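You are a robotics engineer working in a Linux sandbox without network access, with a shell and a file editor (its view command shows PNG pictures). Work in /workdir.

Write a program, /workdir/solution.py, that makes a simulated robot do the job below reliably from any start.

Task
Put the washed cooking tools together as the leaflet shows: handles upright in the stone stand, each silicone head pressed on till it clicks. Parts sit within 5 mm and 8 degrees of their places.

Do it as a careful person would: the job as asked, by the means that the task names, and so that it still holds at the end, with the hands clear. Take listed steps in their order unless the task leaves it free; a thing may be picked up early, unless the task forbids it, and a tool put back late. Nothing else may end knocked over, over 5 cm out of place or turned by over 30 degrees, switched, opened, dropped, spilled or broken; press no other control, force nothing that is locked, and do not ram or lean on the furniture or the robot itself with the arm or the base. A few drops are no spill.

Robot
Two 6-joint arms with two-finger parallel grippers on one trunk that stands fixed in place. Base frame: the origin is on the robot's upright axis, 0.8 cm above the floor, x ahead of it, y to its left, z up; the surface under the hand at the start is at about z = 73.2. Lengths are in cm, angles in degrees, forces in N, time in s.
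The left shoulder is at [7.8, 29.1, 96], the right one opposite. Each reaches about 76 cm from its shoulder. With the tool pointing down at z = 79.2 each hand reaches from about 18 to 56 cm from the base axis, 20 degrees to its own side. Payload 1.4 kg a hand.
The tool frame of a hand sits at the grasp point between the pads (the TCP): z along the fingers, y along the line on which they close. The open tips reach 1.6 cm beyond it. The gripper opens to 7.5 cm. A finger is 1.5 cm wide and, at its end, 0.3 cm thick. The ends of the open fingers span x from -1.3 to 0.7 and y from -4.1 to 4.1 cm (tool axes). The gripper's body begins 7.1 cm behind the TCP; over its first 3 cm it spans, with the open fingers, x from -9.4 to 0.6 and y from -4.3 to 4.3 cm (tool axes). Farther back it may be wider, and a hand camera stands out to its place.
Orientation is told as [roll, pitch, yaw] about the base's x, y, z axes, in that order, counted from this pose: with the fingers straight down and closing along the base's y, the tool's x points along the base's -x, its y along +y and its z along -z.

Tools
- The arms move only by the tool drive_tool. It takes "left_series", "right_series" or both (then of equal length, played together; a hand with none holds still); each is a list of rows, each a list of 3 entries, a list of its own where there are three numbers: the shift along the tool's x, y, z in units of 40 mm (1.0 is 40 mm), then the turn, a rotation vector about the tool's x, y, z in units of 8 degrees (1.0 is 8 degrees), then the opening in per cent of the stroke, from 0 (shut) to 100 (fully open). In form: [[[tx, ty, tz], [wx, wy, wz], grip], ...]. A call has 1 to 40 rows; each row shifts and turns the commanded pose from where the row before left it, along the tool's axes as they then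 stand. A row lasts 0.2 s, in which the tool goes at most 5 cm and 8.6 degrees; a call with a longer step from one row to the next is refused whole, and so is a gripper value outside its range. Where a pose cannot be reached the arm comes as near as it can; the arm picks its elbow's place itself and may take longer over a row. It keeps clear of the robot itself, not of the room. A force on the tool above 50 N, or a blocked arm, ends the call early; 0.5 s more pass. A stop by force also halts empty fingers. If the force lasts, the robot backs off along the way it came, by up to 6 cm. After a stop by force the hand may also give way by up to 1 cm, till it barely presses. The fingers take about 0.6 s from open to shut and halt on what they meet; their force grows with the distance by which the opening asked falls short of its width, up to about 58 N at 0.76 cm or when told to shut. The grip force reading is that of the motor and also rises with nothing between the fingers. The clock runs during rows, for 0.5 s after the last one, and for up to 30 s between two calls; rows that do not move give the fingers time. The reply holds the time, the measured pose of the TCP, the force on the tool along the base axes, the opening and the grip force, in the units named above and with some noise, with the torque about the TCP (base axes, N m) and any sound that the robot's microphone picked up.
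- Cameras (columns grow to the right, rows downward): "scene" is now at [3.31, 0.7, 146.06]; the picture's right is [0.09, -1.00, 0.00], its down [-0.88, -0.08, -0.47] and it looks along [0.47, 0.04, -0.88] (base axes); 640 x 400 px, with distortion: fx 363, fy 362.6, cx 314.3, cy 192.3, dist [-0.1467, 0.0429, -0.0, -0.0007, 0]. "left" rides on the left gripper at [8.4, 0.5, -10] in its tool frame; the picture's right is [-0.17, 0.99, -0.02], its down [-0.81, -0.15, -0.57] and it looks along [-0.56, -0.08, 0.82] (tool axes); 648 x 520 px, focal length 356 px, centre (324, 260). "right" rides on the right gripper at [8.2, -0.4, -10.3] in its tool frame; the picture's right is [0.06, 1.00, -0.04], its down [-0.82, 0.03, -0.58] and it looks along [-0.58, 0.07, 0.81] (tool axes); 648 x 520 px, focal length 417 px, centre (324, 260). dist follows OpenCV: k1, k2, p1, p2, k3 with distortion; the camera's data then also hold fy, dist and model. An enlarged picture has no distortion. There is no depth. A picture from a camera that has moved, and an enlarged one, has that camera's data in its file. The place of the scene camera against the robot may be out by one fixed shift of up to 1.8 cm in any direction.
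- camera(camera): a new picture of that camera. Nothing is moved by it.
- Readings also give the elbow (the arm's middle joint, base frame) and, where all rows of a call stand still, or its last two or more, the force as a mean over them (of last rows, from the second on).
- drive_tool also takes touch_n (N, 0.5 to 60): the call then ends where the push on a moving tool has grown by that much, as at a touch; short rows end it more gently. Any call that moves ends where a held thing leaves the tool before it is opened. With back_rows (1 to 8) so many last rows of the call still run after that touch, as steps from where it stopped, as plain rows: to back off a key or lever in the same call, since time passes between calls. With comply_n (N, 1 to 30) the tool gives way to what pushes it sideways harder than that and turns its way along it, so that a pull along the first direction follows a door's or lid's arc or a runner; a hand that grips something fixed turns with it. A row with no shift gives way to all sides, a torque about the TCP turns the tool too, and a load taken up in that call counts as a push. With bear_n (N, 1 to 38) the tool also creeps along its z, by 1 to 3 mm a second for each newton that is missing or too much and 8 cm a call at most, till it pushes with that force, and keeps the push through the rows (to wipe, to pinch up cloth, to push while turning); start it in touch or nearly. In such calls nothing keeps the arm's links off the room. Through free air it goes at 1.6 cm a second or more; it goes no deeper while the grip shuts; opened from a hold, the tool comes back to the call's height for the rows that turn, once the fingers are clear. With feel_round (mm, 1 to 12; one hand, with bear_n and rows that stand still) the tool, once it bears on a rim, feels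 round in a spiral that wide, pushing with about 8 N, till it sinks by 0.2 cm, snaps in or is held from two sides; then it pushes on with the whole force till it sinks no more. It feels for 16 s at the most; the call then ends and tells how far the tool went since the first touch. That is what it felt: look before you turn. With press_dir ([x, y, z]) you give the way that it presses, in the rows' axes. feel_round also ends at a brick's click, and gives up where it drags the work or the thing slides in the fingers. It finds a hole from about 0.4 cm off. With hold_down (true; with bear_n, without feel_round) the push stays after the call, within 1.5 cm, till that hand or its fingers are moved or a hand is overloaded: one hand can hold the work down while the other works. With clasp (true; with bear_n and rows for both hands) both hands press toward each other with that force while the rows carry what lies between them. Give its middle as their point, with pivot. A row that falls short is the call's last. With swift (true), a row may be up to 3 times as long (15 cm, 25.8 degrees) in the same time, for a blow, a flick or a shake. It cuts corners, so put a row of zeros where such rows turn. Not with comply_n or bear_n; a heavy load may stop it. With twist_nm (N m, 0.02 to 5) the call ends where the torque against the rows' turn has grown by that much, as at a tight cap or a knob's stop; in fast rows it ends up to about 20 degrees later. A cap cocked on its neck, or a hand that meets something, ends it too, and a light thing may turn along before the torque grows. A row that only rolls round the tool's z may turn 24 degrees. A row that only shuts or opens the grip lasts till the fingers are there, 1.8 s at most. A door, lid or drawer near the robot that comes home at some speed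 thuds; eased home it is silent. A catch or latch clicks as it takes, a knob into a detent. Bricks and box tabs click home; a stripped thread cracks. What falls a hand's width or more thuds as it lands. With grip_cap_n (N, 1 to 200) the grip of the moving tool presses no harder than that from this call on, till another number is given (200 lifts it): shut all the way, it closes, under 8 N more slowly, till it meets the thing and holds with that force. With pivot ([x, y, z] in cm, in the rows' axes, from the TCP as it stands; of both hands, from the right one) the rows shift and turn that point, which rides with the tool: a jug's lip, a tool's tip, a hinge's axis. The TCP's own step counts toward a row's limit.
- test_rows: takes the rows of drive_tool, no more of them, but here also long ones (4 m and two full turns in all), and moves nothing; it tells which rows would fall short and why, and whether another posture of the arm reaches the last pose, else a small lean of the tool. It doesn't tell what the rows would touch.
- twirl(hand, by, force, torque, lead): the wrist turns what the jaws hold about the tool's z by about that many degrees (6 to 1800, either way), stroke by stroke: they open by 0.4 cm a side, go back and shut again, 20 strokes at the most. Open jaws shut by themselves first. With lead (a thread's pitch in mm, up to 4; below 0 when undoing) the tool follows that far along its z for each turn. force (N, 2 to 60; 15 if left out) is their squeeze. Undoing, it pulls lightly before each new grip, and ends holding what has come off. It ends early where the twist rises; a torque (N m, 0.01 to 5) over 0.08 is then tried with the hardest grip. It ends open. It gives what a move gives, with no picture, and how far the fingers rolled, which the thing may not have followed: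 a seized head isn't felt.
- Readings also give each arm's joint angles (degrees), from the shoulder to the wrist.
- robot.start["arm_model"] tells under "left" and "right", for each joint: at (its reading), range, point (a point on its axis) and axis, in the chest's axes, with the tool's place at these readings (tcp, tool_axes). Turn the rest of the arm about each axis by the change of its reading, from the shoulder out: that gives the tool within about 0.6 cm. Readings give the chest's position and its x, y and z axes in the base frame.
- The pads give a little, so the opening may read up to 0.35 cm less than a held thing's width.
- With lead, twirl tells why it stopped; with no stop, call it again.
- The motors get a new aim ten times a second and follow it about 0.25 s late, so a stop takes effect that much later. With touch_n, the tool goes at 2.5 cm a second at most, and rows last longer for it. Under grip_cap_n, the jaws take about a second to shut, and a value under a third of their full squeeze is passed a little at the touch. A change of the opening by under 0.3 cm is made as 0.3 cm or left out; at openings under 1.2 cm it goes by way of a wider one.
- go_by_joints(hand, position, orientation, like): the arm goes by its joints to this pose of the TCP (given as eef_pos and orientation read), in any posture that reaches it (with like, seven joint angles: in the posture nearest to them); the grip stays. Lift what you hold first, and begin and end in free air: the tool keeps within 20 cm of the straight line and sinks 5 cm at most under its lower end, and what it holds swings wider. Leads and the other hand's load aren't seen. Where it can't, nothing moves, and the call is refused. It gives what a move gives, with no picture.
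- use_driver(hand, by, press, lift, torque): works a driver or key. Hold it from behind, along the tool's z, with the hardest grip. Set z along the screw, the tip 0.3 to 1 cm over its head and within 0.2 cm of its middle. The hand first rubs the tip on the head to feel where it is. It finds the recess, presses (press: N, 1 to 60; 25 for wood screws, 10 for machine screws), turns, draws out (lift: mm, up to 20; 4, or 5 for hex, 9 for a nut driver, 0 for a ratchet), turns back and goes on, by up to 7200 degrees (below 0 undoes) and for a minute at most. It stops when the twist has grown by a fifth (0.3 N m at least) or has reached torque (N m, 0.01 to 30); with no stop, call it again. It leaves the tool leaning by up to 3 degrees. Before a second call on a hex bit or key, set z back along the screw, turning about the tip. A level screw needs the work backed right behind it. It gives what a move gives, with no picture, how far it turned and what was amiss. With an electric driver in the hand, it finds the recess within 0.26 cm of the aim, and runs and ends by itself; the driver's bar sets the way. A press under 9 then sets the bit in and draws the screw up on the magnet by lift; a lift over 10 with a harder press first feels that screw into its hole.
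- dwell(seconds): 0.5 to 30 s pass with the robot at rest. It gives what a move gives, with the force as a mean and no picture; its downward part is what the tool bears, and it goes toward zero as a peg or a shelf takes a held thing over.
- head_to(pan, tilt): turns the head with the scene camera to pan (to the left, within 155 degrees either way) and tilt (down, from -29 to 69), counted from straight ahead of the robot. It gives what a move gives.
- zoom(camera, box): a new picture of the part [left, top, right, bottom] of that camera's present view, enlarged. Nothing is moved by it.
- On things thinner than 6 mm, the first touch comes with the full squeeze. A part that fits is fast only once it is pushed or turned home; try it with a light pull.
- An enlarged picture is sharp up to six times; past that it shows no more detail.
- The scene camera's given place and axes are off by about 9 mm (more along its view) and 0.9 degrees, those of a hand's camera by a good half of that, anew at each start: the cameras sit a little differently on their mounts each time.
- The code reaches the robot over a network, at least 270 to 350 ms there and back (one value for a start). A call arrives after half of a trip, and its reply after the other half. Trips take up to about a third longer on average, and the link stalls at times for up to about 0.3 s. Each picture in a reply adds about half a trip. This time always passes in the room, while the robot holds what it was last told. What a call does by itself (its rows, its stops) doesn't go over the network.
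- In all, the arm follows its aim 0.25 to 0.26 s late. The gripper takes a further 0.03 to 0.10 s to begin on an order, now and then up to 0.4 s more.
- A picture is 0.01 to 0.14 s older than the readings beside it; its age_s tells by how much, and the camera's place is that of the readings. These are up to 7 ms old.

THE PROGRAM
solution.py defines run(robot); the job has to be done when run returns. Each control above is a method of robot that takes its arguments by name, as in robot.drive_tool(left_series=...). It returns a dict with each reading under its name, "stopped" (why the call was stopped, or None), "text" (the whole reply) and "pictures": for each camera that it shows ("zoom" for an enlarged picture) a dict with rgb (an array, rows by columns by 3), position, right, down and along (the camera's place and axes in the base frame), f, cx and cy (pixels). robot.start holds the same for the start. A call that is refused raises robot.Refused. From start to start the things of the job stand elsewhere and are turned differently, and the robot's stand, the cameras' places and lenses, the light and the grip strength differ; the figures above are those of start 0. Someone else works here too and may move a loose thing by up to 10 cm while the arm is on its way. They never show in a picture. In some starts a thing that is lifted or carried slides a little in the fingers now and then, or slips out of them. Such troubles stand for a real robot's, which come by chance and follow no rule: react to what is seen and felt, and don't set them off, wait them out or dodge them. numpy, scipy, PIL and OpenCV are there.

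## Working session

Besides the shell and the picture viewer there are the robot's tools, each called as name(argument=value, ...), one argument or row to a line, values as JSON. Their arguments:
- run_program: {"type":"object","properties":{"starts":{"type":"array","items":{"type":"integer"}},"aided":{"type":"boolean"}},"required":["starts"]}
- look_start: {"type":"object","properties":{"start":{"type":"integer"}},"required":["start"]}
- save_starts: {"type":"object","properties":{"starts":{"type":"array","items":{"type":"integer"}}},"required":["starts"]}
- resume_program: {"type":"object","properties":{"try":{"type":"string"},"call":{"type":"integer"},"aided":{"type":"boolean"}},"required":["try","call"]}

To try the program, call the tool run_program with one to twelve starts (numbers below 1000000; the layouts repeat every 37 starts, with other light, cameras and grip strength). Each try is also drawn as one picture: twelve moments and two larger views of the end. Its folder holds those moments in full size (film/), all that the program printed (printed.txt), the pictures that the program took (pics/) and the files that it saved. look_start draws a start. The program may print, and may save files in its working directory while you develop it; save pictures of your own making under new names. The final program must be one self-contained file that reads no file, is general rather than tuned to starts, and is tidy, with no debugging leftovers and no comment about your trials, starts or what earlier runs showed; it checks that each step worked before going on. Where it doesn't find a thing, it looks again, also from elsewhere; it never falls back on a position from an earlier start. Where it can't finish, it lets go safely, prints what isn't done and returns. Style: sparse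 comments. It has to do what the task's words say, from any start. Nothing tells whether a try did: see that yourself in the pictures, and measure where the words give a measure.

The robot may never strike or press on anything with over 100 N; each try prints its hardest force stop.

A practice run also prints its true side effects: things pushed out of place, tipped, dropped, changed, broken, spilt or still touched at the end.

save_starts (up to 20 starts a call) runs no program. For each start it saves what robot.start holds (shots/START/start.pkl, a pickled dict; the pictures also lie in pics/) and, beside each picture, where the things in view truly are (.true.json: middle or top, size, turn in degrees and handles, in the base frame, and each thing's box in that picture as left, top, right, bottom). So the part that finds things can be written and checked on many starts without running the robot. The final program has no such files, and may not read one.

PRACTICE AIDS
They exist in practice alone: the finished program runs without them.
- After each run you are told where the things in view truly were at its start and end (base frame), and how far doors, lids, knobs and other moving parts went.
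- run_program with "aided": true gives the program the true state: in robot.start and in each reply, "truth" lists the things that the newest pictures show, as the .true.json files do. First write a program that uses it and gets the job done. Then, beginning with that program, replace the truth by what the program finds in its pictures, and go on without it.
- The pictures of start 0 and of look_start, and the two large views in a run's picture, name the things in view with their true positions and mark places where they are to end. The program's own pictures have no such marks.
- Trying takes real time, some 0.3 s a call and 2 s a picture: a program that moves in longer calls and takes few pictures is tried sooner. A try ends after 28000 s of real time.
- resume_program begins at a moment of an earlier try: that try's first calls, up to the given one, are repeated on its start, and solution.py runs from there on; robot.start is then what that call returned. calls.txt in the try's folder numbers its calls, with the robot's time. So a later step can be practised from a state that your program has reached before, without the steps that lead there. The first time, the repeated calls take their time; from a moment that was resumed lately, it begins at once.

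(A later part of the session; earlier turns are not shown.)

```bash
cd /workdir && cat src/rig.py
```

```text
from space import *

# ---- Moving the arms and taking pictures ----

PARKED = {hand: ik(hand, pose(turn(UP, 20 * side) @ turn(LEFT, -20) @ DOWN, (31, 42 * side, 100)))
          for hand, side in SIDE.items()}
FLEX = np.array([0, 0, 0, 0.1, 0.1, 0.1])
TOUCHING = 2.0


class Rig:
    def __init__(self, robot, world):
        self.robot, self.world, self.reply = robot, world, robot.start
        self.aim, self.grip, self.snaps = dict(world.joints), dict(world.opening), 0
        self.plain = {camera: View(picture, camera, world) for camera, picture in robot.start["pictures"].items()}

    def call(self, control, **arguments):
        try:
            return getattr(self.robot, control)(**arguments)
        except self.robot.Refused as refusal:
            raise Trouble(f"{control} was refused: {refusal}") from refusal

    def drive(self, hand, joints):
        """Plays one row for each set of joint angles."""
        for first in range(0, len(joints), 40):
            chunk = np.array([self.aim[hand], *joints[first:first + 40]])
            poses = fk(hand, chunk)
            rows = [[(step[:3, 3] / 4).tolist(), (np.degrees(rotvec(step)) / 8).tolist(),
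                     float(np.clip(self.grip[hand] / STROKE * 100, 0, 100))] for step in inv(poses[:-1]) @ poses[1:]]
            self.reply = self.call("drive_tool", **{hand + "_series": rows})
            self.world.read(self.reply)
            self.snaps += any(sound in str(self.reply.get("heard")) for sound in ("snap", "click"))
            halt = self.reply["stopped"] or "out of reach" in self.reply["text"] and f"the {hand} arm falls short"
            self.aim[hand] = self.world.joints[hand] if halt else chunk[-1]
            if halt:
                raise Trouble(halt.split(";")[0])
            if "leant on" in self.reply["text"]:
                raise Trouble(f"the {hand} arm has touched something")

    def follow(self, hand, joints, pace=1.0):
        """Goes along a chain of joint angles, easing in and out."""
        fine = np.vstack([np.linspace(a, b, 12) for a, b in zip([self.aim[hand], *joints], joints)])
        poses = fk(hand, fine)
        cm, degrees = apart(poses[:-1], poses[1:])
        run = np.r_[0, np.cumsum(np.max([cm / 3.6, degrees / 7.6, abs(np.diff(fine, axis=0)).max(1) / 9], 0) / pace)]
        for count in itertools.count(1):
            steps = np.minimum(np.arange(count) + 1, count - np.arange(count)).clip(0, 3) / 3
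            if steps.sum() >= run[-1]:
                break
        at = np.cumsum(steps) / steps.sum() * run[-1]
        self.drive(hand, np.column_stack([np.interp(at, run, column) for column in fine.T]))

    def travel(self, hand, goal, floor=5.0):
        if abs(goal - self.world.joints[hand]).max() > 2:
            self.follow(hand, Space(self.world, hand, surroundings(self.world, floor=floor)).path(goal)[1:])
            cm, degrees = apart(fk(hand, goal), fk(hand, self.world.joints[hand]))
            if cm > 0.7 or degrees > 2:
                self.aim[hand] = self.world.joints[hand]

    def park(self, *hands, floor=7.0):
        for hand in hands or sorted(SIDE, key=lambda hand: bool(self.world.held(hand))):
            self.travel(hand, PARKED[hand], floor)
            if not self.world.held(hand):
                self.grip[hand] = STROKE

    def readings(self, hand, poses):
        """Joint readings for true poses near the present one."""
        world = self.world
        return world.reach(hand, poses) + world.joints[hand] - world.reach(hand, world.place(hand))

    def glide(self, hand, goal, pace=0.35):
        """Goes in a straight line to a true pose."""
        here = self.world.place(hand)
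        cm, degrees = apart(here, goal)
        joints = self.readings(hand, between(here, goal, np.linspace(0, 1, int(2 * cm + degrees / 2) + 2)))
        if leeway(joints).min() < min(leeway(joints[0]), 0) - 0.5:
            raise Trouble(f"the {hand} arm does not reach")
        self.follow(hand, joints[1:], pace)

    def unbent(self, hand):
        """The joint angles, less what the wrist yields beyond its motors' readings."""
        return self.world.joints[hand] - FLEX * (self.aim[hand] - self.world.joints[hand])

    def astray(self, hand, wanted, point):
        """Shift of a point of the tool, and turn, from the present joints to the wanted ones."""
        here, goal = fk(hand, self.unbent(hand)), fk(hand, wanted)
        return apply(goal, point) - apply(here, point), rotvec(goal @ inv(here))

    def steer(self, hand, wanted, point, down=None, newtons=0.0):
        """One small step toward the wanted joints; or only toward their plumb line, going down or pushing harder."""
        now, (offset, twist) = self.world.joints[hand], self.astray(hand, wanted, point)
        step = 0.75 * np.r_[offset, unit(twist) * max(norm(twist) - np.radians(0.4), 0)]
        if down is not None:
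            step[2] = -down
        J = jacobian(hand, now, apply(fk(hand, now), point))
        self.follow(hand, [self.aim[hand] + np.linalg.solve(J, step).clip(-4, 4) + lead(hand, now, point) * newtons], 0.5)

    def strain(self, hand):
        """Degrees by which the soft wrist is held back from its aim."""
        return abs(self.aim[hand] - self.world.joints[hand])[3:].max()

    def relax(self, hand):
        """Takes the aim back to where the arm stands, so that it pushes no more."""
        for _ in range(4):
            if self.strain(hand) > 0.8:
                self.follow(hand, [self.unbent(hand)], 0.3)

    def settle(self, hand, goal, point=(0, 0, 0), within=0.12):
        """Goes to a true pose and corrects what is left, or eases off if the hand meets something there."""
        self.glide(hand, goal, 0.3)
        wanted = self.readings(hand, goal)
        for _ in range(5):
            if self.strain(hand) < TOUCHING and norm(self.astray(hand, wanted, point)[0]) > within:
                self.steer(hand, wanted, point)
        if self.strain(hand) >= TOUCHING:
            self.relax(hand)

    def fingers(self, hand, opening):
        self.grip[hand] = opening
        self.drive(hand, [self.aim[hand]] * 2)

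    def turn_head(self, pan, tilt):
        self.world.read(self.call("head_to", pan=pan, tilt=tilt))
        self.look("scene")

    def look(self, camera, point=None, radius=None):
        """A new picture: the whole view, or enlarged to that radius about a point."""
        if point is None:
            self.plain[camera] = View(self.call("camera", camera=camera)["pictures"][camera], camera, self.world)
            return self.plain[camera]
        plain = self.plain[camera]
        seen = apply(inv(self.lens(camera)), point)
        middle = plain.project(seen)
        if seen[2] < 3 or not plain.shows(middle):
            return None
        half = plain.size * np.clip(radius * plain.f / seen[2] / plain.size[1], 1 / 12, 0.499)
        middle = np.clip(middle, half, plain.size - half)
        reply = self.call("zoom", camera=camera, box=np.round([*(middle - half), *(middle + half)]).tolist())
        return View(reply["pictures"]["zoom"], camera, self.world)

    def looks(self, cameras, point, radius):
        return [view for view in (self.look(camera, point, radius) for camera in cameras) if view]

    def lens(self, camera):
        if camera in SIDE:
            return self.world.place(camera) @ self.world.value[camera, "eye"]
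        return self.world.eye(self.plain[camera])[0]
```

```bash
cd /workdir && cat src/job.py
```

```text
from scout import *

# ---- The job ----

HOVER = 2.5
SEATED = 0.35
PLUMB = np.radians(1.7)
EMPTY = 0.04
HARDEST_PUSH = 38.0
PATIENCE = 10


class Job:
    def __init__(self, robot):
        self.world = World(robot.start)
        self.rig = Rig(robot, self.world)
        self.scout = Scout(self.rig)
        self.steps = self.row = self.grasp = None
        self.hole, self.clicked, self.tried = {}, set(), {name: [] for name in PARTS}

    def base(self, name):
        return next((handle for handle in HANDLES if name in HEADS and self.hole[handle] == self.hole[name]), "stand")

    def socket(self, name):
        """The seated part's pose on its base."""
        top = SHAPES["stand"].holes[self.hole[name]] if name in HANDLES else UP * SHAPES[HANDLES[0]].length / 2
        return shift(top * self.world.scale - foot(self.world, name) - UP * overlap(self.world, name))

    def seat(self, name):
        return self.world.place(self.base(name)) @ self.socket(name)

    def offset(self, name):
        """Where the part's lower end is, from its seated place."""
        end = foot(self.world, name)
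        return apply(inv(self.seat(name)) @ self.world.place(name), end) - end

    def fitted(self, name):
        if name in HEADS and name not in self.clicked:
            return False
        return self.world.holder.get(name) == self.base(name) and self.offset(name)[2] < SEATED

    def undone(self, name):
        """Whether a part is not fitted or, once all are, has come to lean in its hole."""
        leaning = name in HANDLES and all(map(self.fitted, PARTS)) and norm(self.world.value[name][:2, 2]) > PLUMB
        return leaning or not self.fitted(name)

    def router(self, name, ease, world=None):
        return Router(world or self.world, name, self.seat(name), ease, self.tried[name][:-1])

    def route(self, name, world=None):
        """Cost, hand and grasp for taking a part up."""
        for ease in (0, 1):
            route = self.router(name, ease, world).first_grasp()
            if route:
                return route[0] + 3 * ease, *route[1:]
        return 50.0, None, None

    def actual_grasp(self, name):
        return Grasp(self.world, name, inv(self.world.value[name]), self.grasp.cost)

    def take(self, hand, name, grasp, check):
        """Closes in on a part, checking it on the way, and grips it."""
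        world, rig = self.world, self.rig

        def behind(cm):
            return world.place(name) @ grasp.entry @ shift(-UP * cm)

        self.tried[name].append(grasp.pose)
        rig.travel(hand, world.reach(hand, behind(BACK_OFF)))
        rig.grip[hand] = grasp.opening
        for here, there in ((BACK_OFF, 2.5), (2.5, 0)):
            check()
            if apart(world.place(hand), behind(here))[0] > 0.45:
                rig.glide(hand, behind(here))
            rig.settle(hand, behind(there), within=0.12 + 0.1 * there)
        rig.fingers(hand, grasp.width + 0.4)
        with contextlib.suppress(Trouble):
            rig.fingers(hand, 0)
        if not max(0.62 * grasp.width - 0.4, EMPTY) < world.opening[hand] < grasp.width + 0.6:
            self.release(hand, grasp)
            raise Trouble(f"the grip on {name} did not take")
        world.put(name, inv(grasp.pose), [0.1, 0.05, 0.1], 2 + apart(grasp.pose, grasp.entry)[1] / 8, hand, grasp.pose)
        self.grasp, world.gripped[hand] = grasp, grasp.width

    def release(self, hand, grasp):
        self.rig.fingers(hand, grasp.opening)
        self.rig.glide(hand, self.world.place(hand) @ shift(-UP * grasp.back_off))

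    def pick(self, name):
        world, rig, scout = self.world, self.rig, self.scout
        middle = scout.middle(name)
        rig.park()
        scout.review(rig.looks(["scene"], middle, 20), middle, 18)
        _, hand, grasp = self.route(name)
        if not grasp:
            raise Trouble(f"no way to take {name} to its seat")
        rig.fingers(hand, grasp.opening)
        self.take(hand, name, grasp, lambda: scout.review([rig.look(hand)] + rig.looks(["scene"], middle, 14), middle, 3))
        rig.glide(hand, shift(UP * 6) @ world.place(hand))
        scout.check_hold(name)

    def pass_on(self, name):
        """Hands the part over if its route asks for that; tells whether it did."""
        world, rig = self.world, self.rig
        giver, given = world.holder[name], self.actual_grasp(name)
        for ease, swaps in itertools.product((0, 1), (1, 2)):
            cost, swap = self.router(name, ease).onward(giver, given, swaps)
            if np.isfinite(cost):
                break
        else:
            self.put_down(name)
            raise Trouble(f"{name} could not be brought to its seat as it was held")
        if swap:
            taker, (spot, taken) = OTHER[giver], swap
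            rig.park(taker)
            rig.travel(giver, world.reach(giver, spot @ given.pose))
            rig.fingers(taker, taken.opening)
            self.take(taker, name, taken, lambda: self.scout.check_hold(name))
            self.release(giver, given)
            self.scout.check_hold(name)
        return bool(swap)

    def put_down(self, name):
        world, rig = self.world, self.rig
        hand, grasp = world.holder[name], self.actual_grasp(name)
        rig.park(OTHER[hand])
        T = self.router(name, 0).resting(hand, grasp)
        rig.travel(hand, world.reach(hand, shift(UP * 6) @ T))
        rig.settle(hand, T)
        world.hand_to(name, None)
        self.scout.moved.append(name)
        self.release(hand, grasp)

    def observe(self, name, amount):
        """Measures a held part against its base."""
        entry = apply(self.seat(name), foot(self.world, name) + UP * overlap(self.world, name))
        views = self.scout.check_hold(name, amount, entry + UP)
        if not self.scout.confirm(views, "stand", amount, 0.55):
            self.scout.miss("stand")
        if name in HEADS:
            self.scout.confirm(views, self.base(name), amount)
        self.note(name)
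        return self.offset(name)

    def enter(self, name):
        """Lines the held part up over its seat and leads it a little way in."""
        world, rig, scout = self.world, self.rig, self.scout
        hand, depth, end = world.holder[name], overlap(world, name), foot(world, name)
        rig.park(OTHER[hand])
        scout.review(rig.looks(["scene"], scout.middle("stand") + 5 * AHEAD, 24), self.seat(name)[:3, 3], 25)
        router, grasp = self.router(name, 1), self.actual_grasp(name)
        facing = inv(self.seat(name)) @ min(router.seats, key=lambda seat: router.seating(hand, grasp, seat))
        play = 0.16 if name in HANDLES else 0.07

        def above(height):
            return self.seat(name) @ shift(UP * (depth + height)) @ facing @ inv(world.value[name])

        rig.travel(hand, world.reach(hand, above(HOVER)))
        entry = apply(self.seat(name), end + UP * depth)
        sweep = world.reach(hand, np.array([above(HOVER), above(-depth), above(-depth) @ shift(-UP * BACK_OFF)]))
        shun = world.spheres(hand, sweep, world.gripper(hand)).reshape(-1, 4)
        targets = entry + np.outer([-1.5, 0, 1, 2.5] if name in HEADS else [0.1, 1, 3], UP)
        scout.watch(OTHER[hand], targets, (entry - rig.lens(hand)[:3, 3]) * [1, 1, 0], shun)
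        for _ in range(3):
            self.observe(name, 1)
            if not np.isfinite(self.router(name, 1.5).seating(hand, self.actual_grasp(name), self.seat(name) @ facing)):
                raise Trouble(f"{name} has slid in the fingers")
            for _ in range(4):
                rig.settle(hand, above(0.5), apply(world.value[name], end), 0.15)
                before = self.offset(name)
                doubt = world.doubt(name, self.base(name), entry)
                if norm(doubt) > 0.6 * play:
                    scout.watch(OTHER[hand], targets, doubt, shun)
                news = self.observe(name, 0.15) - before
                if norm(news) < 2 * play and norm(world.doubt(name, self.base(name), entry)) < 0.6 * play:
                    break
            wanted, point = rig.readings(hand, above(0.2)), apply(world.value[name], end)
            for _ in range(6):
                if norm(rig.astray(hand, wanted, point)[0] * [1, 1, 0.4]) > play:
                    rig.steer(hand, wanted, point)
            for _ in range(5):
                rig.steer(hand, wanted, point, down=0.22)
            if self.observe(name, 1)[2] < depth - 0.4 and norm(self.offset(name)[:2]) < 0.6:
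                return
            rig.glide(hand, shift(UP * 1.5) @ world.place(hand))
        raise Trouble(f"{name} did not go in")

    def press(self, name):
        """Takes an entered part straight down, a head until it clicks, and lets go of it."""
        world, rig = self.world, self.rig
        hand, point, left = world.holder[name], apply(world.value[name], foot(world, name)), self.offset(name)[2]
        start, snaps, push = world.joints[hand], rig.snaps, 0.0
        count, newtons, lowest = (45, 1.3, left + 1.3) if name in HEADS else (6, 0.5, left - 0.15)
        try:
            if name in HANDLES:
                rig.glide(hand, shift(UP * (0.1 - left)) @ world.place(hand), 0.2)
            for _ in range(count):
                gone, push = rig.astray(hand, start, point)[0], rig.reply[hand + "_contact_force"][2]
                if rig.snaps > snaps or push > HARDEST_PUSH or gone[2] > lowest or norm(gone[:2]) > 1:
                    break
                rig.steer(hand, start, point, down=0.05, newtons=newtons)
        finally:
            sunk = rig.astray(hand, start, point)[0][2]
            with contextlib.suppress(Trouble):
                rig.relax(hand)
                self.stand_up(name)
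            if rig.snaps > snaps:
                self.clicked.add(name)
            self.let_go(name, 0 if name in self.clicked else left - sunk)
        if push > HARDEST_PUSH - 10 and self.offset(name)[2] < 0.15:
            self.clicked.add(name)

    def stand_up(self, name):
        """Swings the held tool about its butt until it is plumb."""
        world, hand = self.world, self.world.holder[name]
        butt = apply(world.place("stand"), (SHAPES["stand"].holes[self.hole[name]] - UP * HOLE_DEPTH) * world.scale)
        gripped = apply(world.place(name), UP * inv(world.value[name])[2, 3])
        swing = np.cross(unit(gripped - butt), UP)
        if norm(swing) > PLUMB / 2:
            self.rig.settle(hand, nudge(np.r_[butt, swing]) @ shift(-butt) @ world.place(hand), within=0.2)

    def let_go(self, name, height):
        """Leaves a part on its base, about so far short of home, and measures it there."""
        world, rig, scout = self.world, self.rig, self.scout
        hand, base, grasp = world.holder[name], self.base(name), self.actual_grasp(name)
        world.put(name, self.socket(name) @ shift(UP * np.clip(height, 0, overlap(world, name))),
                  [0.03, 0.03, 0.2 if name in self.clicked else 0.6], 0.5, base, shift(foot(world, name)))
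        self.release(hand, grasp)
        views = [rig.look(hand)] + rig.looks(["scene", OTHER[hand]], scout.middle(name) - 3 * UP, 14)
        for thing in dict.fromkeys(("stand", base, name)):
            if not scout.confirm(views, thing, 1, 0.55):
                scout.miss(thing)
        self.note(name)

    def grip_again(self, name):
        """Takes hold of a part that sits short of home."""
        world, rig, scout = self.world, self.rig, self.scout
        router = self.router(name, 0.5)
        options = [(router.seating(hand, grasp, router.seats[0]), hand, grasp) for hand in SIDE for grasp in router.grasps]
        cost, hand, grasp = min(options, key=lambda option: option[0])
        if not np.isfinite(cost):
            raise Trouble(f"{name} is out of reach")
        rig.park()
        rig.fingers(hand, grasp.opening)
        self.take(hand, name, grasp, lambda: scout.confirm([rig.look(hand)], name) or scout.miss(name))
        scout.watch(OTHER[hand], scout.middle(name) + np.outer([-5, -3, 0], UP), UP)
        self.observe(name, 1)

    def note(self, name):
        pass

    def withdraw(self):
        """Gets the hands out of whatever they were at."""
        world, rig = self.world, self.rig
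        for hand in sorted(SIDE, key=lambda hand: bool(world.held(hand))):
            name = world.held(hand)
            if name:
                rig.fingers(hand, 0)
                if world.opening[hand] < EMPTY and (abs(self.offset(name)) < [1, 1, overlap(world, name) + 1]).all():
                    self.let_go(name, 1.8 * (name in HEADS))
                elif world.opening[hand] < EMPTY:
                    world.forget(name)
            way = way_out(world, hand)
            if way is not None:
                rig.glide(hand, way)

    def fit(self, name):
        world = self.world
        for other in filter(None, map(world.held, SIDE)):
            if other != name:
                self.put_down(other)
                raise Trouble(f"{name} has to come before {other}")
        if name not in world.holder:
            raise Trouble(f"{name} is not in sight")
        if world.holder[name] == self.base(name):
            self.grip_again(name)
        else:
            if not world.holder[name]:
                self.pick(name)
            if all(self.pass_on(name) for _ in range(4)):
                raise Trouble(f"no good hold on {name} yet")
            self.enter(name)
        self.press(name)
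        if self.undone(name):
            raise Trouble(f"{name} is not home yet")

    def row_cost(self, row):
        """What it costs to fit the heads in this order along the stand."""
        trial, total = copy.deepcopy(self.world), 0.0
        self.hole.update(zip(row, range(4)))
        for name in self.steps:
            if name in trial.holder:
                total += self.route(name, trial)[0]
                trial.put(name, self.seat(name), 0.1, 0.1)
        return total

    def next_part(self):
        """The handles first, from the far end of the stand; then the heads in the leaflet's order."""
        holder, along = self.world.holder, self.world.place("stand")[:3, 0]
        standing = [name for name in HANDLES if holder.get(name) == "stand"]
        loose = [name for name in HANDLES if name not in standing]
        if loose and all(map(self.fitted, standing)):
            hole = max(set(range(4)) - {self.hole[name] for name in standing}, key=lambda n: n * along[0])
            self.hole.update(dict.fromkeys(loose, hole))
            return min(loose, key=lambda name: np.inf if name not in holder else 0 if holder[name] else self.route(name)[0])
        if not loose and self.row[0] not in self.hole:
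            if self.row_cost(self.row[::-1]) < self.row_cost(self.row) + 2 * along[1]:
                self.hole.update(zip(self.row[::-1], range(4)))
        return next(filter(self.undone, (*standing, *self.steps)), None)

    def work(self):
        """Fits part after part; after a setback it gets clear, looks at everything again and goes on from there."""
        setbacks, most = 0, 0
        while setbacks < PATIENCE:
            try:
                self.withdraw()
                if self.steps:
                    self.scout.catch_up()
                else:
                    self.steps, self.row = self.scout.survey()
                while name := self.next_part():
                    self.fit(name)
                    if sum(map(self.fitted, PARTS)) > most:
                        setbacks, most = 0, most + 1
                self.rig.park()
                self.scout.catch_up()
                if not self.next_part():
                    return
            except Trouble as trouble:
                print("Setback:", trouble)
            setbacks += 1

    def finish(self):
        """Lays down what is still held, clears the hands and tells how far the job got."""
        for _ in range(3):
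            with contextlib.suppress(Trouble):
                self.withdraw()
                for name in filter(None, map(self.world.held, SIDE)):
                    self.put_down(name)
                self.rig.park()
                break
        undone = [name for name in PARTS if self.undone(name)]
        print("Not fitted: " + ", ".join(undone) if undone else "All four tools are put together.")


def run(robot):
    job = Job(robot)
    try:
        job.work()
    finally:
        job.finish()
```

```bash
cd /workdir && cat src/route.py
```

```text
from find import *

# ---- Choosing grasps and hand-overs ----

BACK_OFF = 6.5
SWAP_COST = 2.0
# Where a part may be held: closing axis, distance from its axis, height from its lower end, cost.
HEAD_HOLDS = [(AHEAD, 0, 0.85, 0.0), (LEFT, 0, 1.2, 0.1), (LEFT, 0, 5.7, 0.5), (LEFT, 0, 6.7, 0.5), (LEFT, 0, 7.7, 0.8)]
BLADE_HOLDS = HEAD_HOLDS + [(LEFT, aside, height, 2.2) for aside in (-1.6, 1.6) for height in (5.7, 8.1)]
HOLDS = {"handle": [(axis, 0, height, 0.0) for axis in (AHEAD, LEFT) for height in (3, 6, 9, 12, 14.6)],
         "pink": BLADE_HOLDS + [(AHEAD, 0, 6.0, 1.6)],
         "green": BLADE_HOLDS,
         "yellow": HEAD_HOLDS + [(AHEAD, 0, 4.7, 0.3), (AHEAD, 0, 6.0, 0.5), (AHEAD, 0, 7.3, 1.1)],
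         "blue": HEAD_HOLDS + [(AHEAD, 0, 3.9, 0.2), (AHEAD, 0, 6.4, 0.6), (AHEAD, 0, 7.4, 0.8)]}
# Degrees by which the hand may come askew to a lying part, about its length and about the vertical.
SKEWS = sorted(itertools.product((0, 8, -8), (0, 15, -15, 28, -28, 40, -40)), key=lambda skew: norm(np.array(skew)))


def padded(spheres):
    """The gripper with room to spare, more of it away from the fingertips."""
    return spheres + np.outer(np.clip(0.17 - 0.08 * spheres[:, 2], 0, 1), [0, 0, 0, 1])


class Grasp:
    """A tool pose in a part's frame, with the width that it grips and the opening that it needs on entry."""

    def __init__(self, world, name, T, cost=0.0, entry=None):
        self.pose, self.cost, self.entry = T, cost, T if entry is None else entry
        x, y, z = np.moveaxis(apply(inv([self.pose, self.entry]), SHAPES[name].skin * world.scale), -1, 0)
        back, spare = np.interp(-z, -FINGER[:, 0], FINGER[:, 2], right=-9.4), np.array([[0], [0.6]])
        inside = (z < 1.3 + spare) & (x < 0.7 + spare) & (x > back - spare)
        self.width, passing = 2 * (abs(y) * inside).max(1)
        at_pads = 2 * (abs(y) * (np.hypot(x, z - 0.6) < 1.1))[0].max()
        self.opening, self.back_off = min(STROKE, passing + 1.5), min(BACK_OFF, 3.4 - (z * inside).min())
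        self.sound = self.width < at_pads + 0.15 and passing < STROKE - 0.8 and not ((z < -5.5) & (x < 2)).any()
        self.open, self.shut = world.gripper("left", self.opening), world.gripper("left", self.width)
        self.swept = carry(T @ shift(np.outer([0, 2.5, 5], -UP)), self.open).reshape(-1, 4)

    def suits(self, other):
        return all(sphere_gap(a.swept[:n], carry(b.pose, b.shut)) > 0.8
                   for n in (len(self.open), None) for a, b in ((self, other), (other, self)))


def foot(world, name):
    return -UP * SHAPES[name].length / 2 * world.scale


def overlap(world, name):
    return (HOLE_DEPTH if name in HANDLES else TENON) * world.scale


class Router:
    """Finds the cheapest way for a part from where it is to its seat, with up to two hand-overs."""

    def __init__(self, world, name, seat, ease=0.0, tried=()):
        self.world, self.name, self.ease, self.tried = world, name, ease, tried
        self.seats = seat @ pose(turn(UP, [0, 180]))
        self.boxes = surroundings(world, ignore=[name])
        self.body = SHAPES[name].spheres * world.scale
        self.grasps = [g for g in (Grasp(world, name, T, cost) for T, _, cost in zip(*self.holds())) if g.sound]
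        places = RANDOM.uniform((29, -16, world.table + 12), (50, 16, world.table + 38), (5000, 3))
        self.spots = pose(Rotation.random(len(places), RANDOM).as_matrix(), places)
        self.spot_costs = 0.025 * (places[:, 2] - world.table - 12) + 0.06 * (38 - places[:, 0]).clip(0)
        self.ending, self.room, self.onward = map(functools.cache, (self.ending, self.room, self.onward))

    def holds(self, shallow=0.0):
        """Tool poses in the part's frame, the points that they grip, and their costs, which rise with each try."""
        choices = itertools.product(HOLDS[SHAPES[self.name].colour], range(-180, 180, 15), ([1], [-1]))
        axes, asides, heights, costs, leans, flips = map(np.array, zip(*((*hold, *rest) for hold, *rest in choices)))
        ways = turn(axes, leans) @ -UP
        spots = (np.outer(asides, AHEAD) + np.outer(heights, UP)) * self.world.scale + foot(self.world, self.name)
        R = np.stack([np.cross(flips * axes, ways), flips * axes, ways], -1)
        poses = pose(R, spots - R @ [-0.3 + 0.55 * shallow, 0, 0.3 + shallow])
        return poses, spots, costs + 2 * sum(norm(np.column_stack(apart(poses, T)) / [1.5, 20]) < 1 for T in self.tried)

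    def tightness(self, hand, *legs):
        """Cost of coming near the joints' limits and near things, over legs of tool poses, each with its opening."""
        joints = [self.world.reach(hand, poses) for poses, _ in legs]
        room = min(leeway(q).min() for q in joints) + 3 * self.ease

        def gap(first):
            return min(Space(self.world, hand, self.boxes, padded(self.world.gripper(hand, opening))[first:],
                             alone=True).gap(q).min() for q, (_, opening) in zip(joints, legs))

        if room < 5 or gap(0) < -0.25 * self.ease:
            return np.inf
        return 5 / room + 1.5 / (gap(2 * len(FINGER_SPHERES)) + 0.8)

    def ending(self, hand, grasp):
        return min(self.seating(hand, grasp, seat) for seat in self.seats)

    def seating(self, hand, grasp, seat):
        """Cost of setting the part into its seat with this hand and grasp."""
        T = seat @ grasp.pose
        q = self.world.reach(hand, T)
        if leeway(q) < 0 or self.name in HEADS and leeway(q + (32 - 10 * self.ease) * lead(hand, q, (0, 0, 0))) < 0:
            return np.inf
        down = shift(np.outer(np.linspace(0, overlap(self.world, self.name) + 2.5, 4), UP)) @ T
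        away = T @ shift(np.outer(np.linspace(0, grasp.back_off, 4), -UP))
        lever = norm((T[:3, 2] * 20 + T[:3, 0] * 4.4)[:2])
        return (1.5 * grasp.cost + lever / 20 + ramp(T[2, 0], -0.2, 0.6)
                + self.tightness(hand, (down, grasp.width), (away, grasp.opening)))

    def room(self, hand, grasp):
        return leeway(self.world.reach(hand, self.spots @ grasp.pose))

    def meeting(self, hand, given, taken):
        """Cost and pose of the part for passing it from this hand to the other."""
        room = np.minimum(self.room(hand, given), self.room(OTHER[hand], taken)) + 3 * self.ease
        costs = self.spot_costs + 10 / room.clip(0.1)
        order = [i for i in np.argsort(costs)[:48] if room[i] > 9]
        for batch in (order[first:first + 8] for first in range(0, len(order), 8)):
            fine, arms = box_gaps(carry(self.spots[batch], self.body), self.boxes).min(1) > 4, []
            for side, grasp in ((hand, given), (OTHER[hand], taken)):
                q = self.world.reach(side, self.spots[batch] @ grasp.pose @ shift([[[0, 0, 0]], [-UP * BACK_OFF]]))
                arms.append(self.world.spheres(side, q, self.world.gripper(side)[2 * len(FINGER_SPHERES):]))
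                fine &= (leeway(q) > 5).all(0) & (Space(self.world, side, self.boxes, self.world.gripper(side),
                                                       alone=True).gap(q) > 3 - self.ease).all(0)
            for a, b in (arms, arms[::-1]):
                fine &= (sphere_gap(a, b[0]) > 2.5).all(0)
            if fine.any():
                return costs[batch[fine.argmax()]], self.spots[batch[fine.argmax()]]
        return np.inf, None

    def onward(self, hand, grasp, swaps):
        """Cost from this grasp on, and the next hand-over (pose of the part, other grasp) if there is one."""
        best = self.ending(hand, grasp), None
        if swaps:
            hopes = [self.ending(OTHER[hand], g) if swaps == 1 else g.cost + SWAP_COST + 3 for g in self.grasps]
            for hope, taken in sorted(zip(hopes, self.grasps), key=lambda entry: entry[0]):
                if SWAP_COST + 0.8 + hope >= best[0]:
                    break
                if grasp.suits(taken):
                    cost, spot = self.meeting(hand, grasp, taken)
                    if swaps > 1 and spot is not None:
                        hope = taken.cost + self.onward(OTHER[hand], taken, 1)[0]
                    if SWAP_COST + cost + hope < best[0]:
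                        best = SWAP_COST + cost + hope, (spot, taken)
        return best

    def picks(self, skew):
        """Ways to take the part up: cost, hand, grasp."""
        lying, found = self.world.place(self.name), {}
        askew = pose(turn(lying[2, :3], skew[1]) @ turn(UP, skew[0]))
        for shallow in (0, 0.2, 0.4, 0.55, 0.7, 0.85):
            aligned, spots, costs = self.holds(shallow)
            entries = shift(spots) @ askew @ shift(-spots) @ aligned
            poses = lying @ entries
            for hand in SIDE:
                for n in np.flatnonzero((leeway(self.world.reach(hand, poses)) > 2) & (poses[:, 2, 2] < 0)):
                    grasp = (hand, n) not in found and Grasp(self.world, self.name, aligned[n], costs[n], entries[n])
                    if grasp and grasp.sound:
                        cost = self.tightness(hand, (poses[n] @ shift(np.outer([0, 1, 3, BACK_OFF], -UP)), grasp.opening),
                                              (shift(np.outer([0, 3, 6], UP)) @ poses[n], grasp.width))
                        if np.isfinite(cost):
                            found[hand, n] = cost + 0.8 * grasp.cost + 2.5 * shallow ** 3, hand, grasp
        return sorted(found.values(), key=lambda pick: pick[0])

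    def resting(self, hand, grasp):
        """A tool pose at which the part is as low as can be over a free piece of the table."""
        spots = pose(self.spots[:, :3, :3], self.spots[:, :3, 3] * [1, 3, 0] + [8, 0, self.world.table + 0.4])
        spots[:, 2, 3] -= (spots[:, 2, :3] @ SHAPES[self.name].vertices.T).min(1) * self.world.scale
        spots = spots[leeway(self.world.reach(hand, spots @ grasp.pose)) > 10]
        things = self.world.boxes(self.world.lying())
        for spot in spots[np.argsort(spots[:, 2, 3])]:
            T = spot @ grasp.pose
            way = np.array([T, shift(UP * 6) @ T, T @ shift(-UP * BACK_OFF)])
            if box_gaps(carry(spot, self.body), things).min() > 5 and self.tightness(hand, (way, grasp.opening)) < 9:
                return T
        raise Trouble(f"no room to lay {self.name} down")

    def first_grasp(self):
        """Cost, hand and grasp with which the cheapest route begins."""
        for skew in SKEWS if self.world.place(self.name)[2, 2] < 0.7 else SKEWS[:1]:
            picks = self.picks(skew)
            for swaps in (1, 2):
                routes = []
                for cost, hand, grasp in picks:
                    rest = self.onward(hand, grasp, swaps if len(routes) < 12 // swaps ** 2 else 0)[0]
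                    routes += [(cost + rest + norm(np.array(skew)) / 20, hand, grasp)] * bool(np.isfinite(rest))
                if routes:
                    return min(routes, key=lambda route: route[0])
        return None
```

```bash
cd /workdir && cat src/scout.py src/space.py
```

```text
from route import *

# ---- Keeping track of things ----

TILES = [(46, 2), (43, 40), (43, -34)]
XS, YS = range(26, 75, 12), range(-54, 67, 12)


class Scout:
    def __init__(self, rig):
        self.rig, self.world, self.moved = rig, rig.world, []

    def middle(self, name):
        return self.world.place(name)[:3, 3]

    def tour(self, hand, targets, count, floor=13.0):
        """Pictures of some points by a hand's camera, from unlike sides and in unlike postures."""
        world, stops = self.world, []

        def cost(q, lines):
            fresh = np.min([norm(unit(lines) - side).clip(0, 0.8) + 0.02 * norm((q - p) * SWING).clip(0, 55)
                            for p, side in stops] + [np.full(len(q), 2.0)], 0)
            way = norm((q - world.joints[hand]) * SWING)
            return 0.04 * norm(lines) + 3 * (unit(lines)[:, 2] + 0.72).clip(0) + 0.013 * way - fresh

        views = []
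        for _ in range(count):
            q = viewpoint(world, hand, targets, 24, cost, floor)
            if q is not None:
                self.rig.travel(hand, q, floor)
                stops.append((q, unit(targets.mean(0) - self.rig.lens(hand)[:3, 3])))
                views.append(self.rig.look(hand))
        return views

    def glance(self, ahead=0):
        return [view for x, y in TILES for view in self.rig.looks(["scene"], (x + ahead, y, TABLE_GUESS + 2), 20)]

    def overviews(self):
        """Sets of pictures of the whole table: from the head, from the hands, from the head turned another way."""
        for pan, tilt, ahead in ((4, 53, 0), (-4, 48, 12)):
            self.rig.park(floor=13)
            self.rig.turn_head(pan, tilt)
            yield self.glance(ahead)
            for hand, side in SIDE.items():
                self.rig.park(floor=13)
                yield [view for y in (8, 36) for view in self.tour(hand, grid([45 + ahead], [side * y], TABLE_GUESS + 8), 1, 20)]

    def close_ups(self, points, count):
        hand = min(SIDE, key=lambda hand: 20 * bool(self.world.held(hand)) - SIDE[hand] * points[:, 1].mean())
        self.rig.park(OTHER[hand], floor=13)
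        return self.tour(hand, points, count)

    def find_stand(self, *at_hand):
        world = self.world
        for views in itertools.chain(at_hand, self.overviews()):
            if "stand" in world.holder:
                old = world.place("stand")
                places = grid(old[0, 3] + [-6, 6], old[1, 3] + [-6, 6], old[2, 3])
                turns, cm = turn(UP, np.arange(-60, 61, 3)) @ old[:3, :3], [0.8, 0.8, 0.05]
                guesses = distinct(scan(world, views, "stand", turns, places, 8), 8)
            else:
                guesses, cm = [T for view in views for T in stand_guesses(world, view)], 1.5
            if best_fit(world, views, "stand", guesses, cm, [0.05, 0.05, 2], 0.55) and measure(world, views, "stand", 0.55):
                return views
        raise Trouble("the stand is not in sight")

    def find_leaflet(self):
        """Gives a picture that shows the leaflet, if there is one."""
        for side in (0, 20, -20):
            view = self.rig.look("scene", self.middle("stand") + [27, side, 9], 32)
            if view and spot_leaflet(self.world, view) and measure(self.world, [view], "leaflet", 0.45):
                return view
        return None

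    def find_parts(self, names):
        world = self.world
        for views in self.overviews():
            for name in names:
                world.forget(name)
            for _, alike in itertools.groupby(names, lambda name: SHAPES[name].colour):
                spot_parts(world, views, list(alike), XS, YS)
            rough = [name for name in names if name in world.holder]
            while rough:
                group = [name for name in rough if norm(self.middle(name) - self.middle(rough[0])) < 25]
                rough, points = [name for name in rough if name not in group], np.array([self.middle(n) for n in group])
                close = views + self.close_ups(points, 3)
                for name in group:
                    pin_down(world, close, name)
                if "board" not in world.holder and sum(name in HEADS and name in world.holder for name in group) > 1:
                    spot_board(world, close, points.mean(0))
            names = [name for name in names if name not in world.holder]
            if not names:
                return

    def survey(self):
        """Finds everything, learns the arms' errors on the stand, and gives what the leaflet says."""
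        world, rig = self.world, self.rig
        for hand in SIDE:
            measure(world, [rig.plain[hand]], hand, 0.5)
        balance_white(world, self.find_stand()[0])
        leaflet = self.find_leaflet() or next(filter(None, (self.find_leaflet() for _ in self.overviews())), None)
        if not leaflet:
            raise Trouble("the leaflet is not in sight")
        plan = read_leaflet(world, leaflet)
        for hand in SIDE:
            for view in self.tour(hand, apply(world.place("stand"), SHAPES["stand"].holes), 5):
                if measure(world, [view], "stand", 0.55):
                    balance_white(world, view)
            rig.park(hand, floor=13)
        self.find_parts(PARTS)
        return plan

    def catch_up(self):
        """Checks all that is not in a hand, and finds again what is not at its place."""
        world, views = self.world, self.glance() + self.rig.looks(["scene"], self.middle("stand") + 8 * UP, 20)
        if "stand" in self.moved or not self.confirm(views, "stand"):
            views = self.find_stand(views)
        missed = [name for name in PARTS if name in world.lying() and (name in self.moved or not self.confirm(views, name))]
        self.moved = []
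        for name in missed:
            if not (world.holder.get(name) and self.confirm(self.close_ups(self.middle(name)[None], 2), name, 1, 0.5)):
                world.forget(name)
        lost = [name for name in PARTS if name not in world.holder]
        if lost:
            self.find_parts(lost)

    def miss(self, *names):
        self.moved += names
        raise Trouble("not where it was: " + ", ".join(names))

    def loosen(self, name, amount=1.0):
        """Allows for what a thing may have done since it was last seen: slide, rock in its seat or slip in the hand."""
        world = self.world
        if world.holder[name] in SIDE:
            covariance = spread([0.25, 0.02, 0.25], [0.5, 3, 0.5], inv(world.value[name]))
        elif world.holder[name]:
            covariance = spread(0.02, 0.7, shift(foot(world, name)))
        else:
            covariance = spread(0.15, 1.5) if name in PARTS else spread([0.2, 0.2, 0], [0, 0, 0.8])
        world.blur(name, covariance * amount ** 2)
        if world.holder[name] in HANDLES:
            self.loosen(world.holder[name], amount)

    def confirm(self, views, name, amount=0.3, least=0.65):
        """Measures a thing again; false if it should show in the views and does not."""
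        for more, needed in ((amount, 0.8), (1.5, 0.75), (4, least)):
            trial = copy.deepcopy(self.world.P)
            self.loosen(name, more)
            fit = fair_fit(self.world, views, name)
            if fit.quality >= needed:
                fit.accept()
                return True
            self.world.P = trial
            if fit.count < 45:
                return True
        return False

    def review(self, views, point, radius):
        """Checks the things that lie free near a point."""
        world = self.world
        near = [name for name, holder in world.holder.items()
                if not holder and box_gaps(np.append(point, radius)[None], world.boxes([name]))[0] < 0]
        gone = [name for name in near if not self.confirm(views, name, least=0.62)]
        if "board" in gone:
            spot_board(world, views, self.middle("board"))
        if "leaflet" in gone:
            self.find_leaflet()
        if set(gone) - {"board", "leaflet"}:
            self.miss(*gone)

    def watch(self, hand, targets, across, shun=None):
        """Brings a hand's camera to see some points from the side, square to a direction."""
        def cost(q, lines):
            way = norm((q - self.world.joints[hand]) * SWING)
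            steep = (-unit(lines)[:, 2] - 0.55).clip(0)
            return 0.035 * norm(lines) + 1.5 * (unit(lines) @ unit(across)) ** 2 + 2.5 * steep + 0.002 * way

        q = viewpoint(self.world, hand, targets, 20, cost, shun=shun)
        if q is not None:
            self.rig.travel(hand, q)

    def check_hold(self, name, amount=1.0, point=None):
        """Measures a part in the hand with all three cameras, and gives their pictures."""
        world, rig = self.world, self.rig
        hand, point = world.holder[name], self.middle(name) if point is None else point
        views = [rig.look(hand)] + rig.looks(["scene", OTHER[hand]], point, 12)
        if not self.confirm(views, name, amount, 0.7):
            self.search_hand(name)
            raise Trouble(f"{name} has slid in the fingers")
        return views

    def search_hand(self, name):
        world, rig = self.world, self.rig
        hand, held = world.holder[name], world.value[name]
        T, closing = world.place(hand), abs(held[1, :3])
        guesses = [pose(turn(LEFT, angle)) @ held @ shift(UP * slide) for angle in range(-90, 91, 15) for slide in (-1.5, 0, 1.5)]
        rig.park(OTHER[hand])
        for across in (T[:3, 2], T[:3, 0]):
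            self.watch(OTHER[hand], np.array([self.middle(name), T[:3, 3] + 2 * T[:3, 2]]), across)
            views = [rig.look(OTHER[hand]), rig.look(hand)] + rig.looks(["scene"], T[:3, 3], 16)
            if self.confirm(views, name, 1, 0.75):
                return
            if best_fit(world, views, name, guesses, 0.7 - 0.5 * closing, 3 + 5 * closing, 0.55, hand):
                world.put(name, world.value[name], 0.1, 1, hand)
                if self.confirm(views, name):
                    return
                world.put(name, held, 0.1, 2, hand)
from world import *

# ---- Keeping clear ----

TABLE_GUESS = 73.7
MARGIN = 3.0
SWING = np.array([0.9, 0.9, 0.8, 0.55, 0.5, 0.3])
RANDOM = np.random.default_rng(0)


class Trouble(Exception):
    pass


def box_distances(spheres, boxes):
    """Distance from each box to each sphere."""
    back, halves = np.float32(inv(boxes[0])), np.float32(boxes[1])
    centres = np.float32(spheres[..., :3]).reshape(-1, 3).T
    x, y, z = (abs(back[:, i, :3] @ centres + back[:, i, 3:]) - halves[:, i:i + 1] for i in range(3))
    gaps = np.sqrt(x.clip(0) ** 2 + y.clip(0) ** 2 + z.clip(0) ** 2) + np.maximum(np.maximum(x, y), z).clip(None, 0)
    return gaps.reshape(len(halves), *spheres.shape[:-1]) - spheres[..., 3]


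def box_gaps(spheres, boxes):
    return box_distances(spheres, boxes).min(0, initial=99)


def sphere_gap(a, b):
    p, q = a[..., :3], b[..., :3]
    squares = dot(p, p)[..., :, None] + dot(q, q)[..., None, :] - 2 * p @ np.swapaxes(q, -1, -2)
    return (np.sqrt(squares.clip(0)) - a[..., :, None, 3] - b[..., None, :, 3]).min((-1, -2))


def slab(low, high):
    return shift([(np.add(low, high)) / 2]), np.array([np.subtract(high, low) / 2])


def joined(*boxes):
    return tuple(np.concatenate(column) for column in zip(*boxes))


def surroundings(world, ignore=(), floor=0.0):
    """Boxes of the table (raised by floor), the trunk, the edge of the work area and all that lies about."""
    table, middle = (world.table, world.value["stand"][1, 3]) if "stand" in world.holder else (TABLE_GUESS, 0.0)
    free = world.lying()
    racks = [(pose(p=[world.value[name][:3, 3] - UP * (0.6 * world.scale + 2)]), np.array([[11.0, 8.0, 2.0]]))
             for name in free if name in HANDLES and abs(world.value[name][2, 2]) < 0.04]
    return joined(slab((0, -150, 0), (200, 150, table + floor)), slab((-40, -7, 0), (9, 7, 170)),
                  slab((-40, -42, 0), (15.5, 42, 89)), slab((-40, -200, 0), (200, min(middle - 68, -55), 200)),
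                  world.boxes(name for name in free if name not in ignore), *racks)


def laden(world, hand):
    name = world.held(hand)
    load = [carry(world.value[name], SHAPES[name].spheres * world.scale)] if name else []
    return np.vstack(load + [world.gripper(hand)])


class Space:
    """Clearance of one arm from some boxes, from itself and, if asked, from the other arm as it stands."""

    def __init__(self, world, hand, boxes, on_tool=None, alone=False):
        self.world, self.hand, self.boxes, other = world, hand, boxes, OTHER[hand]
        self.on_tool = laden(world, hand) if on_tool is None else on_tool
        self.other = None if alone else world.spheres(other, world.joints[other], laden(world, other))

    def gaps(self, q):
        """One gap for each obstacle, along the first axis."""
        spheres = self.world.spheres(self.hand, q, self.on_tool)
        gaps = [*box_distances(spheres[..., 2:, :], self.boxes).min(-1),
                sphere_gap(spheres[..., :10, :], spheres[..., len(LINK_RADII):, :])]
        return np.array(gaps if self.other is None else gaps + [sphere_gap(spheres, self.other)])

    def gap(self, q):
        return self.gaps(q).min(0)

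    def path(self, goal):
        """Corners of a free way in joint space; it comes near an obstacle only where one of its ends does."""
        ends = np.array([self.world.joints[self.hand], goal])
        tight = self.gaps(ends)
        tight = tight - 0.2 * abs(tight).clip(0.1, 3)

        def passes(a, b, slope):
            line = np.linspace(a, b, int(norm((b - a) * SWING) / 1.2) + 2)
            for q in (line[len(line) // 8::len(line) // 4 + 1], line):
                away = (norm((q[:, None] - ends) * SWING) - 4).clip(0)
                if (self.gaps(q) < (tight[:, None] + slope * away).min(-1).clip(None, MARGIN)).any():
                    return False
            return True

        for slope in (0.3, 0.12, 0.03):
            test = functools.partial(passes, slope=slope)
            corners = list(ends) if test(*ends) else connect(ends, test)
            if corners:
                return corners
        raise Trouble(f"no free way for the {self.hand} arm")


def connect(ends, passes):
    """Grows two trees toward each other."""
    low = np.maximum(ends.min(0) - [30, 35, 35, 70, 70, 70], LIMITS[:, 0] + 9)
    high = np.minimum(ends.max(0) + [30, 25, 25, 70, 70, 70], LIMITS[:, 1] - 9)
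    trees = [[[end]] for end in ends]

    def nearest(tree, q):
        return tree[norm((np.array([branch[-1] for branch in tree]) - q) * SWING).argmin()]

    for n in range(700):
        q = RANDOM.uniform(low, high)
        branch = nearest(trees[n % 2], q)
        q = branch[-1] + (q - branch[-1]) * min(1, RANDOM.uniform(4, 25) / norm((q - branch[-1]) * SWING))
        if passes(branch[-1], q):
            trees[n % 2].append(branch + [q])
            rest = nearest(trees[1 - n % 2], q)
            if passes(q, rest[-1]):
                return shortened((branch + [q] + rest[::-1])[::1 - 2 * (n % 2)], passes)
    return None


def shortened(corners, passes):
    for _ in range(3):
        fine = [q for a, b in zip(corners, corners[1:]) for q in np.linspace(a, b, 4)[1:]]
        corners = corners[:1]
        while fine:
            n = next((n for n in range(len(fine) - 1, 0, -1) if passes(corners[-1], fine[n])), 0)
            corners, fine = corners + [fine[n]], fine[n + 1:]
        corners.reverse()
    return corners[::-1]


def way_out(world, hand):
    """The end of a short straight move that gets a hand clear, unless it is clear already."""
    T, space = world.place(hand), Space(world, hand, surroundings(world))
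    best = space.gap(world.joints[hand]), None
    if best[0] < 2:
        for way in unit([UP, -T[:3, 2], UP - T[:3, 2]]):
            poses = shift(np.outer(np.linspace(0.5, 6, 12), way)) @ T
            joints = world.reach(hand, poses)
            gaps = space.gap(joints)
            if leeway(joints).min() > 1 and (gaps.mean() + 3 * gaps.min()) / 4 > best[0]:
                best = (gaps.mean() + 3 * gaps.min()) / 4, poses[-1]
    return best[1]


def viewpoint(world, hand, targets, nearest, cost, floor=7.0, shun=None):
    """Joint angles from which the hand's camera sees the targets; cost(joints, lines of sight) chooses among them."""
    n, middle, other = 8000, targets.mean(0), OTHER[hand]
    azimuth, slope = RANDOM.uniform(0, 360, n), RANDOM.uniform(5, 85, n)
    R = turn(UP, azimuth) @ turn(LEFT, 90 + slope) @ turn(UP, RANDOM.uniform(0, 360, n))
    lenses = pose(R @ turn(AHEAD, -17), middle - R[..., 2] * RANDOM.uniform(nearest, 50, (n, 1)))
    q = world.reach(hand, lenses @ inv(world.value[hand, "eye"]))
    usable = leeway(q) > 10
    q, lenses = q[usable], lenses[usable]
    space = Space(world, hand, surroundings(world, floor=floor))
    spheres = world.spheres(other, world.joints[other], world.gripper(other)) if shun is None else shun
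    boxes = world.boxes(name for name in world.lying()
                        if name != "board" and box_gaps(np.append(middle, 0)[None], world.boxes([name]))[0] > 1)
    found = []
    for rank, i in enumerate(np.argsort(cost(q, middle - lenses[:, :3, 3]))):
        if space.gap(q[i]) > 3 and sphere_gap(world.spheres(hand, q[i], space.on_tool), spheres) > 6:
            found.append((hidden(lenses[i, :3, 3], targets, spheres, boxes).mean() + rank / len(q) / 2, i))
            if len(found) >= 60 or min(found)[0] <= rank / len(q) / 2:
                break
    return q[min(found)[1]] if found else None
```

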